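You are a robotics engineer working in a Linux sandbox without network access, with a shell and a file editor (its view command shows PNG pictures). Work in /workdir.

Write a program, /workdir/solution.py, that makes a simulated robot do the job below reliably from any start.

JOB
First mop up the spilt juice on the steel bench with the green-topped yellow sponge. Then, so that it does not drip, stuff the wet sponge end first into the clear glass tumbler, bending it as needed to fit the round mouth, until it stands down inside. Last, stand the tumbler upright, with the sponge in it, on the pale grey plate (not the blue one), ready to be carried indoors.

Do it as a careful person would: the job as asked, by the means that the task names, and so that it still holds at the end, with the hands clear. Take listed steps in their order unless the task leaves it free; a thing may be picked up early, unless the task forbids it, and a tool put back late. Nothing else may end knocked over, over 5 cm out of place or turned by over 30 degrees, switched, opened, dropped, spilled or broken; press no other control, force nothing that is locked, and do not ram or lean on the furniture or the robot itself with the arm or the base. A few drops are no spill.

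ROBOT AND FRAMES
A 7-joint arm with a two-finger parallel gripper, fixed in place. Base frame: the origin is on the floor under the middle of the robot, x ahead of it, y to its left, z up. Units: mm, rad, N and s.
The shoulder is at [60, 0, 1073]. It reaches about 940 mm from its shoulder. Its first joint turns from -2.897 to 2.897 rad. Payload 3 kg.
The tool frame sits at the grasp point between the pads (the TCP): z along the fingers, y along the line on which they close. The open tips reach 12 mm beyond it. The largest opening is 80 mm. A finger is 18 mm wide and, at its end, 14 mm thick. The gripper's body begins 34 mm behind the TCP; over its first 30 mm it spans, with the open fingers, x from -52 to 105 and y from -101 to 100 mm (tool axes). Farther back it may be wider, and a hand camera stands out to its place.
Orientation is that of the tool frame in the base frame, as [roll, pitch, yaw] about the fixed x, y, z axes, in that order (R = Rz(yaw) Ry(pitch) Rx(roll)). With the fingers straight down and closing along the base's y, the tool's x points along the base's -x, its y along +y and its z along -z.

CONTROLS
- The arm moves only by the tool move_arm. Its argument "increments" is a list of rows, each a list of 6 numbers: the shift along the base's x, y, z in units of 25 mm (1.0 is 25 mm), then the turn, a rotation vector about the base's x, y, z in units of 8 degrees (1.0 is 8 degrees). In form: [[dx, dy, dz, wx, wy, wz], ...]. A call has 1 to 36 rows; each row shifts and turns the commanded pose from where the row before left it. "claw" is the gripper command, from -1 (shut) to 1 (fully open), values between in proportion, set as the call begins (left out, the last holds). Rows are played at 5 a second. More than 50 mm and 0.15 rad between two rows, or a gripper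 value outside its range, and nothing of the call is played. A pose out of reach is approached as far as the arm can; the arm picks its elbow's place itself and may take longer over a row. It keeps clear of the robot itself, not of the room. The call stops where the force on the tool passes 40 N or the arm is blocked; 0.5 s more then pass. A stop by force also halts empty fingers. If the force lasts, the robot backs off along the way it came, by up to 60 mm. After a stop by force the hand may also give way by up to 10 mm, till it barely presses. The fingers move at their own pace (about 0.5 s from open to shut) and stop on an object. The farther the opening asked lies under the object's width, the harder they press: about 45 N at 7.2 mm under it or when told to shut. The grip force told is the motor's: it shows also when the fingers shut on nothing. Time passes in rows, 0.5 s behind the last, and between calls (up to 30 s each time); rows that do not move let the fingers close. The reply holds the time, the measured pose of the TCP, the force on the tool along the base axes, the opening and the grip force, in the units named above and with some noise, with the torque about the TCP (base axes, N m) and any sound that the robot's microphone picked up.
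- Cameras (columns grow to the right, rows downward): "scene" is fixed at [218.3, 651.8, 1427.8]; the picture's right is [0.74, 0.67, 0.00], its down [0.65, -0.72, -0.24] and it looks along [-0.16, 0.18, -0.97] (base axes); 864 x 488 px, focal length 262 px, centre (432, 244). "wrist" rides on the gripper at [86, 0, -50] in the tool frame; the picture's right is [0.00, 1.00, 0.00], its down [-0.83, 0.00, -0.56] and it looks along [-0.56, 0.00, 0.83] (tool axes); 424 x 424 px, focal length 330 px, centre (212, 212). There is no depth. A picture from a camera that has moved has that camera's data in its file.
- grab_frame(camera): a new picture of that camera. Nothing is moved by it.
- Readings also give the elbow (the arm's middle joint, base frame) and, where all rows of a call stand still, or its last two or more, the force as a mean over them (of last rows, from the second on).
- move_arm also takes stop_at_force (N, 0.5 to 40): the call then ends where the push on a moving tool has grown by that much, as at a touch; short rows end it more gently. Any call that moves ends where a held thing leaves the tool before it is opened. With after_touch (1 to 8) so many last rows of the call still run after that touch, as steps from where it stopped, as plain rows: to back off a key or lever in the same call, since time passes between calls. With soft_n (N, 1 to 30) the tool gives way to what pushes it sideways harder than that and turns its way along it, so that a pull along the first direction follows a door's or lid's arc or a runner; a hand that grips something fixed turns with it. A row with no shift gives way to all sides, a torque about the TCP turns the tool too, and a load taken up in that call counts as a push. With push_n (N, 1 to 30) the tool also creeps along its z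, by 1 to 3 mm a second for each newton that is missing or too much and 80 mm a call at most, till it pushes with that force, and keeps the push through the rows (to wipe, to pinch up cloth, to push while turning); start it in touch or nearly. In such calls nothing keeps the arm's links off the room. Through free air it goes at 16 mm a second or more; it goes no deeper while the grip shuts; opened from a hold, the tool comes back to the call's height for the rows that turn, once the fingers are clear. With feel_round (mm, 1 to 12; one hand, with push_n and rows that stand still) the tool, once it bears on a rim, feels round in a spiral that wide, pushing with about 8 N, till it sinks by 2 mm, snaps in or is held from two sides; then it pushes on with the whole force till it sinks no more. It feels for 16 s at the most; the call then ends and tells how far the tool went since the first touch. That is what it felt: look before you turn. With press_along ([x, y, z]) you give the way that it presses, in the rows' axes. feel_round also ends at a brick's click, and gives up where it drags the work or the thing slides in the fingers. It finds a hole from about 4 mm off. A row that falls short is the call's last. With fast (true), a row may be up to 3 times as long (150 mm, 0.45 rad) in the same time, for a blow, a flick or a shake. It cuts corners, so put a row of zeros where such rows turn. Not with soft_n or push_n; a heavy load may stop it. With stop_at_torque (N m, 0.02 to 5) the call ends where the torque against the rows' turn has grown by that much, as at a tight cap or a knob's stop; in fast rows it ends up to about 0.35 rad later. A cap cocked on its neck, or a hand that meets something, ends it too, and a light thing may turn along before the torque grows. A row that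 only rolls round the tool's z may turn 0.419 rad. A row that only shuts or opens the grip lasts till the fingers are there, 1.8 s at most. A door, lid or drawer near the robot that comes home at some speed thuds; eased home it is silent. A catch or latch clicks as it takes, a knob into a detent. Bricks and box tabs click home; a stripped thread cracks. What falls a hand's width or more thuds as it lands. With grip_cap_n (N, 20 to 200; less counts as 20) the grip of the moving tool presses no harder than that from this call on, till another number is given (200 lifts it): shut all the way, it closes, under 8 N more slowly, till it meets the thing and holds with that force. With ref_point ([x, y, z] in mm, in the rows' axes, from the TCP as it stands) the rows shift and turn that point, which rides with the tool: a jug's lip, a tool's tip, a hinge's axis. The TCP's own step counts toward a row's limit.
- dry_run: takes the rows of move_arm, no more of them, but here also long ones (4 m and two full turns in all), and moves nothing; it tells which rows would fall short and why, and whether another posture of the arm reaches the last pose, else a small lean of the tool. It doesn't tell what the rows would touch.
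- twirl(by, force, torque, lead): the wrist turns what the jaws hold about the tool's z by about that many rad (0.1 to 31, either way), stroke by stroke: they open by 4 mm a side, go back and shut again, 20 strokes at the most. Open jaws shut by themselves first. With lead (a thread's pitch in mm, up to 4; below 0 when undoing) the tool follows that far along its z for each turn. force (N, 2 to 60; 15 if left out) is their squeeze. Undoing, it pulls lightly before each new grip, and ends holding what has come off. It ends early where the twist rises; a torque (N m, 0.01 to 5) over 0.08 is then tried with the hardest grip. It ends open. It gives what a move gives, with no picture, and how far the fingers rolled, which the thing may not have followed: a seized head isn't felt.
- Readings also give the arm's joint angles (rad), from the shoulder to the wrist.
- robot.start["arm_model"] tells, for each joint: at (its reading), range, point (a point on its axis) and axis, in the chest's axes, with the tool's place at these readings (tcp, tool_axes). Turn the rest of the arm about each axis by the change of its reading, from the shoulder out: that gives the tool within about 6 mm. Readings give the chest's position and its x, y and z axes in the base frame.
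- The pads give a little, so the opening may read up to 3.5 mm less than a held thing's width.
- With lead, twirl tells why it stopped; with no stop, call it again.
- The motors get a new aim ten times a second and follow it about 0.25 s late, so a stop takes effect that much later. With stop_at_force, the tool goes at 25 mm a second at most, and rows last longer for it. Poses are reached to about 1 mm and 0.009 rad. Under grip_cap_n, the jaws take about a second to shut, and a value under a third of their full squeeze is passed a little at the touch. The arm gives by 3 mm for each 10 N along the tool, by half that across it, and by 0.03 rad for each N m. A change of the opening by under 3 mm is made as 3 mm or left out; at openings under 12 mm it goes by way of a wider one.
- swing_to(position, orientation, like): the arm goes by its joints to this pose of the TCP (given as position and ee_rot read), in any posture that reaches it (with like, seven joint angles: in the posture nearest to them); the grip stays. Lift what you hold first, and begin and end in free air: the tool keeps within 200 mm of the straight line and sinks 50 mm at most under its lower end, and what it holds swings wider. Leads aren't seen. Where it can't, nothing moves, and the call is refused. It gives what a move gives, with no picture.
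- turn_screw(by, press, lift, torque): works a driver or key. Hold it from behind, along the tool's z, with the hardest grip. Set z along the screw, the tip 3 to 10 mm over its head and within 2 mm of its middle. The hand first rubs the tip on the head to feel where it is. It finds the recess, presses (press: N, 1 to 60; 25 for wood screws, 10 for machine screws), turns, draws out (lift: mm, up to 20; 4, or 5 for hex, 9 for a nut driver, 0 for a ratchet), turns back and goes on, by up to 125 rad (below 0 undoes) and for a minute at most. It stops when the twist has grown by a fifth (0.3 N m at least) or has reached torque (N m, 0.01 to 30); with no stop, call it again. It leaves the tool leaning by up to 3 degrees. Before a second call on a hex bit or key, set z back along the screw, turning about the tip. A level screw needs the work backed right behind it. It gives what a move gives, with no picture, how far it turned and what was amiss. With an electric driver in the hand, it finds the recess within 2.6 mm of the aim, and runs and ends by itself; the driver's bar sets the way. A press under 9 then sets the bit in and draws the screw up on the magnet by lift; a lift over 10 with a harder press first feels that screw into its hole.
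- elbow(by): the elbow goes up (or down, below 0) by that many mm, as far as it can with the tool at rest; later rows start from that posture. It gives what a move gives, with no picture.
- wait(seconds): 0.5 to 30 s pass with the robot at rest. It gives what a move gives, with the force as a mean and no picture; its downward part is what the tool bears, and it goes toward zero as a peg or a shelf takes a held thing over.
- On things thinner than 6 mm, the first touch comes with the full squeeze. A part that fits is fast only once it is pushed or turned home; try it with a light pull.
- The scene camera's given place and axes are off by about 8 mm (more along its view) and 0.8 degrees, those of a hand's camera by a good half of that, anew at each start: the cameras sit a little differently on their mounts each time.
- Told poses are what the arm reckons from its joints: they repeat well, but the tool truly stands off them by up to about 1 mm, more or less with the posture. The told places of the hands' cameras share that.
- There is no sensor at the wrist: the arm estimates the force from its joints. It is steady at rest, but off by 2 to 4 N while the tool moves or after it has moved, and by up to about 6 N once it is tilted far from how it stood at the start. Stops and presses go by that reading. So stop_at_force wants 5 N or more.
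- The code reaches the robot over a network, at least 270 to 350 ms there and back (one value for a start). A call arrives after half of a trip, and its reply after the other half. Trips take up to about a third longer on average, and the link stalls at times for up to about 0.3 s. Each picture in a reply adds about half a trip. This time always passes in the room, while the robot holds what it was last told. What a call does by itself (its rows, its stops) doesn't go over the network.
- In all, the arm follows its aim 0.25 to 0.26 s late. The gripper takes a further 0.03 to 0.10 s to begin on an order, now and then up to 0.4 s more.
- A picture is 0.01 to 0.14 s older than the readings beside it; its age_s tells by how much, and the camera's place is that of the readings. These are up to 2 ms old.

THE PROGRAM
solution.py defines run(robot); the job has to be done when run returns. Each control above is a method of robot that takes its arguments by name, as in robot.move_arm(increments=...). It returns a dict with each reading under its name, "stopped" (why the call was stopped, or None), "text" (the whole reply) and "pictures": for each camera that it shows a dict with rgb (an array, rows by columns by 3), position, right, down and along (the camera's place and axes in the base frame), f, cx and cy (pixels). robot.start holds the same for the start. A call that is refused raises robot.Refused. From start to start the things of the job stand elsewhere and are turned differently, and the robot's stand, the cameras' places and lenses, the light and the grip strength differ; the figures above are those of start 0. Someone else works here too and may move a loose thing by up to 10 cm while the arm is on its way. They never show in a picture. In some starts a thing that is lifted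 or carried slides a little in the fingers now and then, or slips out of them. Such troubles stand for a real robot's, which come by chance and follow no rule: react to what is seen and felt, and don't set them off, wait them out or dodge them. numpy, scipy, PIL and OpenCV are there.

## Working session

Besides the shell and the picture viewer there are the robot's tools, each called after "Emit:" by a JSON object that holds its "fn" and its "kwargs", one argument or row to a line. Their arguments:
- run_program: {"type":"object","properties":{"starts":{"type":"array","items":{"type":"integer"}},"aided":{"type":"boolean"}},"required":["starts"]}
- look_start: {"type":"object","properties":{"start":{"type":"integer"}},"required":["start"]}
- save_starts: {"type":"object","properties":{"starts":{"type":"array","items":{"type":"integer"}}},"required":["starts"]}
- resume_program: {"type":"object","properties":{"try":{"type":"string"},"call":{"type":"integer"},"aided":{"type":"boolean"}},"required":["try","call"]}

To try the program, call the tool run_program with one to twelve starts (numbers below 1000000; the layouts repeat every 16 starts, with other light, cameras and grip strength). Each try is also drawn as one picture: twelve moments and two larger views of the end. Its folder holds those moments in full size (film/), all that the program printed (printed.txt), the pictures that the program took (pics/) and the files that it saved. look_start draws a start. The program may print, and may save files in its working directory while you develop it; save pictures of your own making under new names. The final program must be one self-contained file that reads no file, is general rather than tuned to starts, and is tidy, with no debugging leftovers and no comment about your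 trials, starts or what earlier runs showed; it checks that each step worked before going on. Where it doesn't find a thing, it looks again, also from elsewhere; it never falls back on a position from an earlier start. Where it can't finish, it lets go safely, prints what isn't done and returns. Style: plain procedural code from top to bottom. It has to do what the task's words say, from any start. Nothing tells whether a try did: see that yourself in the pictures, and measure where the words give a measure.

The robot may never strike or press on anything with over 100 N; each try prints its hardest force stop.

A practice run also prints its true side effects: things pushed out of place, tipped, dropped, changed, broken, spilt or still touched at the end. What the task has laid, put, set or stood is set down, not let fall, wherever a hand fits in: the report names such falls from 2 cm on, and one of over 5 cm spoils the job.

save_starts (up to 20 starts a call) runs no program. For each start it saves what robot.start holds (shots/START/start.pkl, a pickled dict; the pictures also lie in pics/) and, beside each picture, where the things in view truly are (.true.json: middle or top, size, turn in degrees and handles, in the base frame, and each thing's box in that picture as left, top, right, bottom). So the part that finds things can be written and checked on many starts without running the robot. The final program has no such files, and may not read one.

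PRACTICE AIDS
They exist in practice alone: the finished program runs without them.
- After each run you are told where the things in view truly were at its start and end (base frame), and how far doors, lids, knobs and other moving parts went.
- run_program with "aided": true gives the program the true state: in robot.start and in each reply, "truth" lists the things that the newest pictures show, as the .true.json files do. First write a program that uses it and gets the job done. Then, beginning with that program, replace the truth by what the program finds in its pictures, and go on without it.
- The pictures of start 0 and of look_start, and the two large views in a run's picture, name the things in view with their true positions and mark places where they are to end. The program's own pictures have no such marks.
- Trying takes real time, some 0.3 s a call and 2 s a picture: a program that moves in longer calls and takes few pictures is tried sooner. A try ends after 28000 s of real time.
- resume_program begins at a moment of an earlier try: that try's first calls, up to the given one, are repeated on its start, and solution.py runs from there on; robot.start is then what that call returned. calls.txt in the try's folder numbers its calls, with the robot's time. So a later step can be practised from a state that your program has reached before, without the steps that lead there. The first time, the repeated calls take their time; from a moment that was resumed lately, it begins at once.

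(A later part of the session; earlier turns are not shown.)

```bash
cd /workdir && ls && cat build.sh && cat src/0_head.py src/1_arm.py
```

```text
__pycache__
build.sh
dev
final.py
pics
runs
shots
solution.py
src
start0
#!/bin/bash
cd /workdir; cat src/[0-9]*.py > final.py; if [ "$1" = final ]; then cp final.py solution.py; else cat final.py dev/footer.py "$@" > solution.py; fi; python3 -m py_compile solution.py
"""Mops up the juice, stuffs the sponge into the tumbler and stands the tumbler on the grey plate.

A pose is [x, y, z, az, tilt, roll] in mm and degrees: az is the heading of the hand's camera side,
and a positive tilt swings the fingers from straight down towards that heading.
A step that does not work out raises RuntimeError; the robot then lets go, looks again and goes on.
"""
import itertools

import cv2
import numpy as np
from scipy import ndimage
from scipy.optimize import least_squares
from scipy.spatial import cKDTree
from scipy.spatial.transform import Rotation

UP = np.array([0.0, 0.0, 1.0])
BENCH_HEIGHT = 860.0                    # first guess; measured from the tumbler's rim
SPONGE = np.array([92.5, 62.5, 30.0])   # length, width and thickness as they show in a picture
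GREEN_LAYER = 4.0
RIM_RADIUS, RIM_HEIGHT, WALL_TAPER = 38.4, 91.0, 2.5
SEATED_HEIGHT = 15.0                    # of the sponge's top over the rim when it stands on the tumbler's floor
PLATE_RADIUS, PLATE_HEIGHT, PLATE_FLOOR = 133.0, 24.0, 6.0

GRIP_HEIGHT, SPONGE_OPENING = 21.0, 45.0
END_TILT, END_OFFSET = 40.0, 31.0       # the grip on the sponge's end: lean of the hand, way from the middle
STUFF_HEIGHT = 19.0                     # of the TCP over the rim when the sponge is let go
PINCH_DEPTH, PINCH_OPENING = 14.0, 16.0 # the grip on the tumbler's wall

LENS_AT = np.array([86.0, 0.0, -50.0])
LENS_AXES = np.array([[0.0, -0.8283, -0.5603], [1.0, 0.0, 0.0], [0.0, -0.5603, 0.8283]])
HAND_BOXES = [((-9, 9), (-54, 54), (-12, 12)), ((-10, 10), (-70, 70), (-34, -20)),
              ((-35, 35), (-102, 102), (-95, -34)), ((-52, 105), (-30, 30), (-95, -34)),
              ((-60, 60), (-60, 60), (-260, -95))]
HAND = np.array([point for box in HAND_BOXES
                 for point in itertools.product(*(np.linspace(a, b, (b - a) // 20 + 2) for a, b in box))])

state = {}


# ---------------------------------------------------------------- geometry and reach

def wrap(degrees):
    return (degrees + 180.0) % 360.0 - 180.0


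def heading(degrees):
    return np.array([np.cos(np.radians(degrees)), np.sin(np.radians(degrees)), 0.0])


def around(count):
    return np.array([heading(angle) for angle in np.arange(count) * 360.0 / count])


def apart(a, b):
    """Distance as seen from above."""
    return np.linalg.norm(np.asarray(a)[..., :2] - np.asarray(b)[..., :2], axis=-1)


def bearing(point):
    """Direction of a point as seen from the shoulder."""
    offset = point[:2] - state["arm"]["point"][0, :2]
    return np.degrees(np.arctan2(offset[1], offset[0]))


def axes(pose):
    return Rotation.from_euler("ZYX", [pose[3], -pose[4], 180.0 + pose[5]], degrees=True).as_matrix()


def pose_of(position, tool):
    az, pitch, roll = Rotation.from_matrix(tool).as_euler("ZYX", degrees=True)
    return np.r_[position, az, -pitch, wrap(roll - 180.0)]


def shifted(pose, shift):
    return np.r_[pose[:3] + shift, pose[3:]]


def at_height(pose, z):
    return np.r_[pose[:2], z, pose[3:]]


def forward(q):
    """TCP, tool axes, and a point and axis of each joint."""
    arm = state["arm"]
    turn, shift, points, hinges = np.eye(3), np.zeros(3), [], []
    for point, axis, angle in zip(arm["point"], arm["axis"], q - arm["at"]):
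        points.append(turn @ point + shift)
        hinges.append(turn @ axis)
        step = cv2.Rodrigues(axis * angle)[0]
        shift = shift + turn @ (point - step @ point)
        turn = turn @ step
    return turn @ arm["tcp"] + shift, turn @ arm["tool"], np.array(points), np.array(hinges)


def solve(pose, q):
    """Joint angles for a pose, found from q on, and how strained they are (1 or more: not usable)."""
    low, high = state["arm"]["range"].T
    goal, weight = axes(pose), np.array([1, 1, 0.5, 1, 1, 1, 1])
    for _ in range(20):
        tcp, tool, points, hinges = forward(q)
        error = np.r_[(pose[:3] - tcp) / 300, cv2.Rodrigues(goal @ tool.T)[0].ravel()]
        if np.linalg.norm(error) < 2e-3:
            room = min((q - low).min() / 0.35, (high - q).min() / 0.35, (q[3] - 0.55) / 0.5, (q[5] - 0.2) / 0.4)
            return q, float(np.clip(1 - room, 0, 1))
        jacobian = np.vstack([np.cross(hinges, tcp - points).T / 300, hinges.T]) * weight
        step = weight * (jacobian.T @ np.linalg.solve(jacobian @ jacobian.T + 1e-3 * np.eye(6), error))
        q = np.clip(q + step * min(1.0, 0.4 / np.abs(step).max()), low, high)
    return q, 1.0 + np.linalg.norm(error)


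def wrist_roll(pose):
    """About where the last joint stands in a pose."""
    return np.radians(wrap(bearing(pose) - pose[3] - 135.0) - 45.0)


def strain(poses):
    """How strained a short run of poses is, and the elbow-up posture at the first of them."""
    roll, options = wrist_roll(poses[0]), []
    for seed in [roll] + [roll - np.sign(roll) * 2 * np.pi] * int(abs(roll + 0.785) > 2.2):
        q = np.clip([np.radians(bearing(poses[0])), 0.4, 0, 1.7, 0, 1.2, seed], *state["arm"]["range"].T)
        first, worst = q, cost = solve(poses[0], q)
        for pose in poses[1:] if worst < 1 else ():
            q, cost = solve(pose, q)
            worst = max(worst, cost)
        options.append((worst, first))
    return min(options, key=lambda option: option[0])


def easiest(options):
    """Of (cost, poses) options, the one that is cheapest once strain is counted; None if none is in reach."""
    best = None
    for cost, poses in sorted(options, key=lambda option: option[0]):
        if best and cost >= best[0]:
            break
        strained = strain(poses)[0]
        if strained < 1 and (not best or cost + 3 * strained < best[0]):
            best = (cost + 3 * strained, poses)
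    return best


def choose(options, purpose):
    best = easiest(options)
    if not best:
        raise RuntimeError("no clear pose in reach " + purpose)
    return best[1]


def turning(pose):
    """A small cost for turning the wrist from where it is."""
    return abs(wrist_roll(pose) - state["reply"]["joint angles"][6]) / 6


def crowding(pose, keep=None):
    """A cost for the hand coming near the tumbler or the plate, or reaching low towards the bench's back."""
    points = pose[:3] + HAND @ axes(pose).T
    height, cost = points[:, 2] - state["bench"], 0.0
    for name, radius, top in (("tumbler", RIM_RADIUS, RIM_HEIGHT), ("plate", PLATE_RADIUS, PLATE_HEIGHT)):
        if name != keep:
            gap = np.maximum(apart(points, state[name]) - radius, height - top).min() - 3
            cost += max(0.0, 1 - gap / 25) * 2 + max(0.0, 8 - gap)
    behind = np.minimum(points[:, 1] - pose[1] - 60, 58 - height).max()
    return cost + max(0.0, behind) / 8


# ---------------------------------------------------------------- moving

def note(reply):
    state.update(reply=reply, pose=pose_of(reply["position"], Rotation.from_euler("xyz", reply["ee_rot"]).as_matrix()))
    return reply


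def turn_between(a, b):
    """The rotation vector, in degrees, from one pose to another."""
    return Rotation.from_matrix(axes(b) @ axes(a).T).as_rotvec(degrees=True)


def is_at(pose):
    return np.linalg.norm(pose[:3] - state["pose"][:3]) < 8 and np.linalg.norm(turn_between(pose, state["pose"])) < 4


def follow(goals):
    """The goals with their headings counted the way round that the wrist can turn, and the strain on the way."""
    start, q, ends, worst = state["pose"], np.array(state["reply"]["joint angles"]), [], 0.0
    for goal in goals:
        turn, options = wrap(goal[3] - start[3]), []
        for extra in (0.0, -np.sign(turn) * 360.0):
            end, joints, costs = np.r_[goal[:3], start[3] + turn + extra, goal[4:]], q, []
            for pose in np.linspace(start, end, 4 + int(abs(turn + extra) / 20))[1:]:
                joints, cost = solve(pose, joints)
                costs.append(cost)
            options.append((max(costs) + costs[-1] + abs(extra) / 1200, end, joints, max(costs)))
            if max(costs) < 0.3 or abs(turn) < 5:
                break
        _, start, q, cost = min(options, key=lambda option: option[0])
        ends.append(start)
        worst = max(worst, cost)
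    return ends, worst


def move(*goals, speed=170.0, **options):
    """Moves through poses on straight legs, easing in and out. False if a call was stopped or fell short."""
    start, rows = state["pose"], []
    for goal in follow(goals)[0]:
        seconds = max(np.linalg.norm(goal[:3] - start[:3]) / speed, np.linalg.norm(goal[3:] - start[3:]) / 36.0)
        if seconds > 0.002:
            count = int(np.ceil(seconds * 5)) + 2
            steps = np.minimum(3, np.minimum(np.arange(count) + 1, count - np.arange(count)))
            rows += [start + share * (goal - start) for share in np.cumsum(steps) / steps.sum()]
            start = goal
    for first in range(0, len(rows), 36):
        poses = [state["pose"]] + rows[first:first + 36]
        increments = [np.r_[(b[:3] - a[:3]) / 25, turn_between(a, b) / 8].tolist() for a, b in zip(poses, poses[1:])]
        if note(state["robot"].move_arm(increments=increments, **options))["stopped"] or not is_at(poses[-1]):
            return False
    return True


def grip(opening, rows=4):
    for _ in range(3):
        if not note(state["robot"].move_arm(increments=[[0.0] * 6] * rows, claw=opening / 40.0 - 1.0))["stopped"]:
            break


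def holding():
    """Whether the fingers press on something."""
    return state["reply"]["gripper_force"] > 1.5 and state["reply"]["opening"] > 1.2


def check_hold():
    if state["held"] and not holding():
        name = state["held"]
        state.update({"held": None, "load": np.zeros((0, 3)), name: np.r_[state["pose"][:2], state[name][2]]})
        raise RuntimeError("the %s slipped out of the fingers" % name)


def go(*goals, **options):
    """Moves through poses, and makes sure that the hand arrives and keeps what it holds."""
    arrived = move(*goals, **options)
    check_hold()
    if not arrived:
        raise RuntimeError("the arm did not get there: %s" % (state["reply"]["stopped"] or "out of reach"))


def hanging(pose):
    """How far the hand, with what it holds, reaches under the TCP."""
    return -(np.vstack([HAND, state["load"]]) @ axes(pose)[2]).min()


def raised(pose, *others):
    """The pose, lifted as far as needed to pass over the tumbler in it and in the others."""
    floor = state["bench"] + state["tallest"] + 18
    return at_height(pose, max(pose[2], floor + max(hanging(other) for other in (pose, *others))))


def drawn_in(pose, radius):
    """The pose, moved towards the shoulder until it is no farther out than that."""
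    return shifted(pose, -max(0.0, apart(pose, state["arm"]["point"][0]) - radius) * heading(bearing(pose)))


def travel(goal, **options):
    """Goes up, across and down to a pose; far out, the hand comes nearer to turn."""
    start = state["pose"]
    if apart(start, goal) < 12 and np.abs(wrap(goal[3:] - start[3:])).max() < 8:
        return go(goal, **options)
    first, last, routes = raised(start, goal), raised(goal, start), []
    for detour, radius in ((0.0, np.inf), (0.2, 720.0), (0.3, 620.0)):
        route = [first, drawn_in(first, radius), drawn_in(last, radius), last, goal]
        routes.append((follow(route)[1] + detour, route))
        if routes[-1][0] < 0.5:
            break
    go(*min(routes, key=lambda route: route[0])[1], **options)


def lower_to(pose, force, speed=20.0):
    """Goes gently down to a pose; returns how far above it the hand was held up."""
    for _ in range(3):
        before = state["pose"][2]
        if move(pose, speed=speed, stop_at_force=force) or not 3 < before - state["pose"][2] or state["pose"][2] < pose[2] + 3:
            break
    check_hold()
    return state["pose"][2] - pose[2]
```

```bash
cd /workdir && cat src/2_vision.py
```

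```text
# ---------------------------------------------------------------- pictures

def mounted(view, mount=None):
    """Place and axes (right, down, along) of the wrist camera, corrected for how it sits on its mount."""
    mount = state["mount"] if mount is None else mount
    return view["origin"] + view["frame"] @ mount[:3], view["frame"] @ cv2.Rodrigues(np.radians(mount[3:]))[0]


def to_pixels(view, points, mount=None):
    origin, frame = mounted(view, mount)
    local = (points - origin) @ frame
    return view["centre"] + view["f"] * local[..., :2] / np.maximum(local[..., 2:], 1.0)


def to_plane(view, pixels, point, normal=UP, mount=None):
    """Where the sight lines through the pixels meet a plane."""
    origin, frame = mounted(view, mount)
    pixels = (np.asarray(pixels, float) - view["centre"]) / view["f"]
    sight = np.concatenate([pixels, np.ones_like(pixels[..., :1])], -1) @ frame.T
    return origin + sight * (((point - origin) @ normal) / (sight @ normal))[..., None]


def make_view(picture, opening):
    rgb = picture["rgb"].astype(np.float32)
    rows, columns = np.indices(rgb.shape[:2])
    fingers = (rows > 0.68 * rgb.shape[0]) & (np.abs(columns - picture["cx"]) > 1.65 * opening - 40)
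    soft = cv2.GaussianBlur(rgb, (0, 0), 1.0) + 4
    tint = np.log(soft[..., [0, 2]] / soft[..., [1]])
    steel = ~fingers & (np.abs(tint - [-0.03, 0.08]).max(-1) < 0.16) & (soft.max(-1) < 235) & (soft.min(-1) > 35)
    cast = np.median(tint[steel], axis=0) if steel.mean() > 0.03 else np.array([-0.03, 0.08])
    return dict(
        origin=np.array(picture["position"], float), f=picture["f"], centre=np.array([picture["cx"], picture["cy"]]) - 0.5,
        frame=Rotation.from_matrix(np.array([picture["right"], picture["down"], picture["along"]]).T).as_matrix(),
        rgb=picture["rgb"], free=~fingers, light=np.log(rgb.mean(-1) + 8),
        red=(tint[..., 0] - cast[0]).astype(np.float32), blue=(tint[..., 1] - cast[1]).astype(np.float32))


def look():
    return make_view(state["robot"].grab_frame(camera="wrist")["pictures"]["wrist"], state["reply"]["opening"])


def sample(view, layer, points):
    """A layer of the picture at points in the room; NaN where the camera does not show them."""
    pixels = to_pixels(view, points).astype(np.float32)
    layer = np.where(view["free"], layer, np.nan).astype(np.float32)
    return cv2.remap(layer, pixels[..., 0], pixels[..., 1], cv2.INTER_LINEAR, borderValue=np.nan)


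def grid(centre, half, step, z):
    offsets = np.arange(-half, half + step / 2, step)
    x, y = np.meshgrid(centre[0] + offsets, centre[1] + offsets)
    return np.stack([x, y, np.full_like(x, z)], -1)


def circle_votes(view, z, radii, near, reach, step, vote):
    """For each centre on a grid, the best mean vote of the picture along circles about it."""
    margin = int(max(radii) / step) + 6
    count = 2 * int(reach / step) + 1
    points = grid(near, (margin + count // 2) * step, step, z)
    pixels_per_step = step * view["f"] / np.linalg.norm(np.r_[near[:2], z] - view["origin"])
    light = sample(view, cv2.GaussianBlur(view["light"], (0, 0), 0.5 * pixels_per_step), points)
    best = np.zeros((count, count))
    for radius in radii:
        total, seen = np.zeros((count, count), np.float32), np.zeros((count, count), np.float32)
        for way in around(60):
            def at(out, aside=0.0):
                x, y = margin + way[:2] * (radius / step + out) + aside * np.array([-way[1], way[0]])
                return cv2.warpAffine(light, np.array([[1, 0, -x], [0, 1, -y]]), (count, count))
            votes = vote(at)
            shown = np.isfinite(votes)
            total += np.where(shown, votes, 0)
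            seen += shown
        best = np.maximum(best, total / np.maximum(seen, 45))
    return best, points[margin:-margin, margin:-margin]


def dark_line(at):
    return np.clip(np.minimum(at(-2.5), at(2.5)) - at(0), -0.05, 0.08) / 0.08


def find_rim(view, near, reach, least=0.45):
    """The tumbler's rim as a thin dark ring: its centre, how clear it is, and its pixels."""
    on_plate = "plate" in state and apart(near, state["plate"]) < PLATE_RADIUS
    z = state["bench"] + PLATE_FLOOR * on_plate + RIM_HEIGHT
    votes, centres = circle_votes(view, z, RIM_RADIUS + np.array([-2, -0.7, 0.7, 2]), near, reach, 1.5, dark_line)
    centre, score = centres[np.unravel_index(votes.argmax(), votes.shape)], votes.max()
    if score < least:
        return None
    ways, radii = around(120), RIM_RADIUS + np.arange(-8, 8.01, 0.25)
    light = sample(view, view["light"], centre + ways[:, None] * radii[:, None])
    light = ndimage.gaussian_filter(light, (0.7, 3), mode=("wrap", "nearest"), truncate=2)
    depth = np.nan_to_num(np.minimum(light[:, :-28], light[:, 28:]) - light[:, 14:-14], nan=-1.0)
    points = (centre + ways * radii[14:-14][depth.argmax(1), None])[depth.max(1) > 0.03]
    if len(points) < 30:
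        return None
    fit = least_squares(lambda c: np.hypot(*(points[:, :2] - c[:2]).T) - c[2], np.r_[centre[:2], RIM_RADIUS],
                        loss="cauchy", f_scale=0.4)
    points = points[np.abs(fit.fun) < 1.2]
    if len(points) < 30:
        return None
    return dict(centre=np.r_[fit.x[:2], z], radius=fit.x[2], score=score, pixels=to_pixels(view, points), view=view)


def fit_mount(rims):
    """How the camera sits on its mount, from several views of the rim: mount, rim centre, misfit."""
    def misfit(x):
        return [apart(to_plane(rim["view"], rim["pixels"], x[6:9], mount=x[:6]), x[6:9]) - RIM_RADIUS for rim in rims]

    guess = np.r_[np.zeros(6), rims[0]["centre"]]
    spread = np.r_[4, 4, 4, 0.4, 0.4, 0.4, 100, 100, 0.5]
    fit = least_squares(lambda x: np.r_[np.concatenate(misfit(x)) / 2.5, (x - guess) / spread], guess,
                        x_scale=spread, loss="soft_l1")
    return fit.x[:6], fit.x[6:], np.median(np.abs(np.concatenate(misfit(fit.x))))


def clean_edge(at):
    across, along = np.abs(at(1) - at(-1)), np.abs(at(0, 1) - at(0, -1))
    return np.clip(across - 2 * along, -0.05, 0.05) / 0.05


def find_plate(view, near, reach):
    """The round edge of a plate that is pale and has no colour."""
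    z = state["bench"] + PLATE_HEIGHT
    votes, centres = circle_votes(view, z, PLATE_RADIUS + np.array([-2.5, 0.0, 2.5]), near, reach, 2.5, clean_edge)
    for _ in range(4):
        best = np.unravel_index(votes.argmax(), votes.shape)
        centre, score = centres[best], votes[best]
        face = centre + around(40)[:, None] * np.array([[90.0], [105.0], [120.0]])
        colour = np.hypot(sample(view, view["red"], face), sample(view, view["blue"], face))
        if score > 0.3 and (colour < 0.2).sum() > 0.85 * np.isfinite(colour).sum() > 0:
            return dict(centre=centre, score=score)
        votes[np.linalg.norm(centres - centre, axis=-1) < 40] = 0
    return None


def sponge_colours(view):
    green = (view["red"] < -0.28) & (view["blue"] < -0.15)
    yellow = (view["blue"] < np.where(view["rgb"][..., 1] > 235, -0.22, -0.5)) & (view["red"] < 0.27) & ~green
    return green, yellow


def blobs(mask, least):
    count, labels, stats, _ = cv2.connectedComponentsWithStats(mask.astype(np.uint8), connectivity=4)
    return [labels == k for k in range(1, count) if stats[k, cv2.CC_STAT_AREA] >= least]


def outline(mask):
    contours = cv2.findContours(mask.astype(np.uint8), cv2.RETR_EXTERNAL, cv2.CHAIN_APPROX_NONE)[0]
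    return max(contours, key=len)[:, 0].astype(float)


def cut_off(view, mask):
    """Whether a patch runs out of the picture or behind a finger."""
    shown = cv2.erode(view["free"].astype(np.uint8), np.ones((5, 5)), borderValue=0)
    return bool((mask & (shown == 0)).any())


def block(centre, az, length, width, low, high):
    """Points on the outline of an upright block with rounded corners."""
    ways = around(24)
    ring = np.sign(ways + [1e-6, 1e-6, 0]) * [length / 2 - 7, width / 2 - 7, 0] + 7 * ways
    ring = ring @ axes([0, 0, 0, az, 0, 180]).T + [centre[0], centre[1], 0]
    return np.vstack([ring + low * UP, ring + high * UP])


def fit_block(view, mask, length, width, low, high):
    """Fits the block's silhouette to a patch: centre, heading of its length, misfit in mm."""
    ways, edge = around(32)[:, :2], outline(mask)
    extent = (edge @ ways.T).max(0) + 0.4
    points = to_plane(view, edge, UP * (low + high) / 2)
    scale = np.linalg.norm(points.mean(0) - view["origin"]) / view["f"]
    (x, y), _, angle = cv2.minAreaRect(points[:, :2].astype(np.float32))
    fits = [least_squares(
        lambda p: scale * ((to_pixels(view, block(p, p[2], length, width, low, high)) @ ways.T).max(0) - extent),
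        [x, y, az], diff_step=1e-4, max_nfev=15) for az in (angle + 360, angle + 450)]
    fit = min(fits, key=lambda fit: fit.cost)
    return fit.x[:2], fit.x[2] % 180, float(np.sqrt(np.mean(fit.fun ** 2)))


def find_sponge(view, near, reach):
    """The sponge as it lies: green side up or, after a fall, on another side."""
    green, yellow = sponge_colours(view)
    bench, (length, width, thickness) = state["bench"], SPONGE
    both = cv2.morphologyEx((green | yellow).astype(np.uint8), cv2.MORPH_CLOSE, np.ones((3, 3))) > 0
    found = []
    for mask in blobs(both, 250):
        if apart(to_plane(view, outline(mask).mean(0), UP * (bench + thickness)), near) > reach:
            continue
        tries = [(top, length, width, thickness - GREEN_LAYER, thickness, 0.0) for top in blobs(mask & green, 0.35 * mask.sum())]
        if state["handled"]:
            tries += [(mask, a, b, 0, c, 1.0) for a, b, c in
                      ((length, width, thickness), (length, thickness, width), (width, thickness, length))]
        for patch, a, b, low, high, doubt in tries:
            centre, az, misfit = fit_block(view, patch, a, b, bench + low, bench + high)
            score = (1 - (misfit + doubt) / 10) * (0.5 if cut_off(view, patch) else 1.0)
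            found.append(dict(centre=np.r_[centre, bench + high / 2], az=az, size=np.array([a, b, high]), score=score))
    return max((sponge for sponge in found if sponge["score"] > 0.1), key=lambda sponge: sponge["score"], default=None)


def find_spill(view, near, reach):
    """A flat orange patch with bare steel all round it."""
    points = grid(near, reach, 1.0, state["bench"])
    red, blue = sample(view, view["red"], points), sample(view, view["blue"], points)
    orange = red - blue
    light = sample(view, cv2.GaussianBlur(view["light"], (0, 0), 2.0), points)
    rough = np.hypot(*np.gradient(light)) > 0.03
    found = []
    for mask in blobs(cv2.morphologyEx((orange > 0.2).astype(np.uint8), cv2.MORPH_OPEN, np.ones((3, 3))), 600):
        away = cv2.distanceTransform((~mask).astype(np.uint8), cv2.DIST_L2, 3)
        ring = (away > 8) & (away < 28)
        steel = ((np.hypot(red, blue) < 0.13) & ~rough)[ring].mean()
        hue = np.median(red[mask] / orange[mask])
        plump = cv2.distanceTransform(mask.astype(np.uint8), cv2.DIST_L2, 3).max()
        if mask.sum() < 25000 and plump > 12 and 0.25 < hue < 0.62 and steel > 0.6:
            found.append(dict(centre=points[mask].mean(0), points=points[mask], score=steel, hue=hue))
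    return max(found, key=lambda spill: spill["score"], default=None)


def held_patch(view):
    """The pixels of the held sponge: those like the middle of the picture, which it fills, in colour or in darkness."""
    middle = np.s_[190:270, 170:254]
    tint, light = np.dstack([view["red"], view["blue"]]), cv2.GaussianBlur(view["light"], (0, 0), 1.0)
    own, shade, bright = np.median(tint[middle], axis=(0, 1)), np.median(light[middle]), np.percentile(light, 85)
    alike = (np.linalg.norm(tint - own, axis=-1) < 0.45 * np.linalg.norm(own)) & (np.linalg.norm(own) > 0.3)
    if bright - shade > 1.5:
        alike |= light < 0.55 * shade + 0.45 * bright
    alike = cv2.morphologyEx(alike.astype(np.uint8), cv2.MORPH_CLOSE, np.ones((3, 3)))
    return max(blobs(cv2.morphologyEx(alike, cv2.MORPH_OPEN, np.ones((9, 9))), 8000),
               key=lambda patch: patch[middle].sum(), default=np.zeros(alike.shape, bool))


def sponge_in_hand(view, width=None):
    """The free end of the sponge that is held by its other end, in tool axes; None if its outline is unclear.

    While the sponge still lies flat its width is measured; later that width tells how far the end droops.
    """
    tool, tcp, patch = axes(state["pose"]), state["pose"][:3], held_patch(view)
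    edge = outline(patch)[::2] if patch.any() else np.zeros((0, 2))
    edge = edge[(edge[:, 1] < 215) & (edge.min(1) > 1)]
    if len(edge) < 100:
        return None

    def face(x):
        return Rotation.from_euler("YZ", [-END_TILT - (x[3] if width else 0), -x[2]], degrees=True).as_matrix() * [1, -1, -1]

    def on_face(x):
        frame = tool @ face(x)
        anchor = tcp + (SPONGE[2] - GRIP_HEIGHT) * frame[:, 2]
        return ((to_plane(view, edge, anchor, frame[:, 2]) - anchor) @ frame)[:, :2] - x[:2]

    def misfit(x):
        flat = on_face(x)
        beyond = np.stack([flat[:, 0], np.abs(flat[:, 1]) - (width or x[3]) / 2], -1) + 7
        return np.linalg.norm(np.maximum(beyond, 0), axis=1) + np.minimum(beyond.max(1), 0) - 7

    fits, bounds = [], ([40, -25, -25, -20 if width else 50], [110, 25, 25, 35 if width else 80])
    for reach, last in itertools.product((92.0, 80.0, 68.0), (-6.0, 2.0, 12.0) if width else [SPONGE[1] + 2]):
        x = [reach, 0.0, 0.0, last]
        for scale in (1.5, 0.3):
            fit = least_squares(misfit, x, bounds=bounds, loss="cauchy", f_scale=scale, max_nfev=15)
            x = fit.x
        fits.append(fit)
    fit = min(fits, key=lambda fit: fit.cost)
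    along, across = on_face(fit.x)[np.abs(fit.fun) < 0.6].T
    if min((along > -1).sum(), ((along < -7) & (across > 0)).sum(), ((along < -7) & (across < 0)).sum()) < 14:
        return None
    return dict(tip=face(fit.x) @ [fit.x[0], fit.x[1], SPONGE[2] / 2 + 1 - GRIP_HEIGHT], along=face(fit.x)[:, 0],
                reach=fit.x[0], skew=fit.x[2], droop=fit.x[3] if width else 0.0, width=width or fit.x[3])


def ring_clarity(view, centre, radius):
    """How clearly (up to 1) a level ring shows about that place, in the parts that the sponge does not hide."""
    down, right = np.gradient(cv2.GaussianBlur(view["light"], (0, 0), 1.2))
    grain = [cv2.GaussianBlur(layer, (0, 0), 2.5) for layer in (right ** 2 - down ** 2, 2 * right * down, right ** 2 + down ** 2)]
    sponge = held_patch(view) if state["held"] == "sponge" else np.logical_or(*sponge_colours(view))
    ways = around(120)
    rings = grid(centre, 6.0, 1.0, centre[2]).reshape(-1, 1, 3) + radius * ways
    pixels = to_pixels(view, rings)
    run = np.roll(pixels, 1, axis=1) - np.roll(pixels, -1, axis=1)
    angle = 2 * np.arctan2(run[..., 0], -run[..., 1])
    even, odd, strength = (sample(view, layer, rings) for layer in grain)
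    votes = (even * np.cos(angle) + odd * np.sin(angle)) / (strength + 0.012 ** 2)
    behind = (ways @ (view["origin"] - centre) < 0.5 * apart(view["origin"], centre)) | (radius > apart(view["origin"], centre))
    hidden = behind & (sample(view, cv2.dilate(sponge.astype(np.uint8), np.ones((11, 11))), rings) > 0)
    length = np.linalg.norm(run, axis=-1) / 2 * (np.isfinite(votes) & ~hidden)
    return float(((np.nan_to_num(votes) * length).sum(1) / np.maximum(length.sum(1), 110)).max())


def sponge_in_tumbler(view):
    """The upper end of a sponge that stands in the tumbler, seen from straight above, or None."""
    coloured = cv2.morphologyEx(np.logical_or(*sponge_colours(view)).astype(np.uint8), cv2.MORPH_OPEN, np.ones((5, 5)))
    level = state["tumbler"] + SEATED_HEIGHT * UP
    for patch in sorted(blobs(coloured, 1500), key=np.sum, reverse=True):
        points = to_plane(view, outline(patch), level)
        middle, sides, angle = cv2.minAreaRect(points[:, :2].astype(np.float32))
        if apart(middle, level) < 22 and 52 < max(sides) < 110 and min(sides) < 0.85 * max(sides):
            lens = mounted(view)[0]
            share = SPONGE[1] / max(sides)
            top = lens + (np.r_[middle, level[2]] - lens) * share
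            return dict(top=top, across=angle + (90.0 if sides[0] > sides[1] else 0.0))
    return None
```

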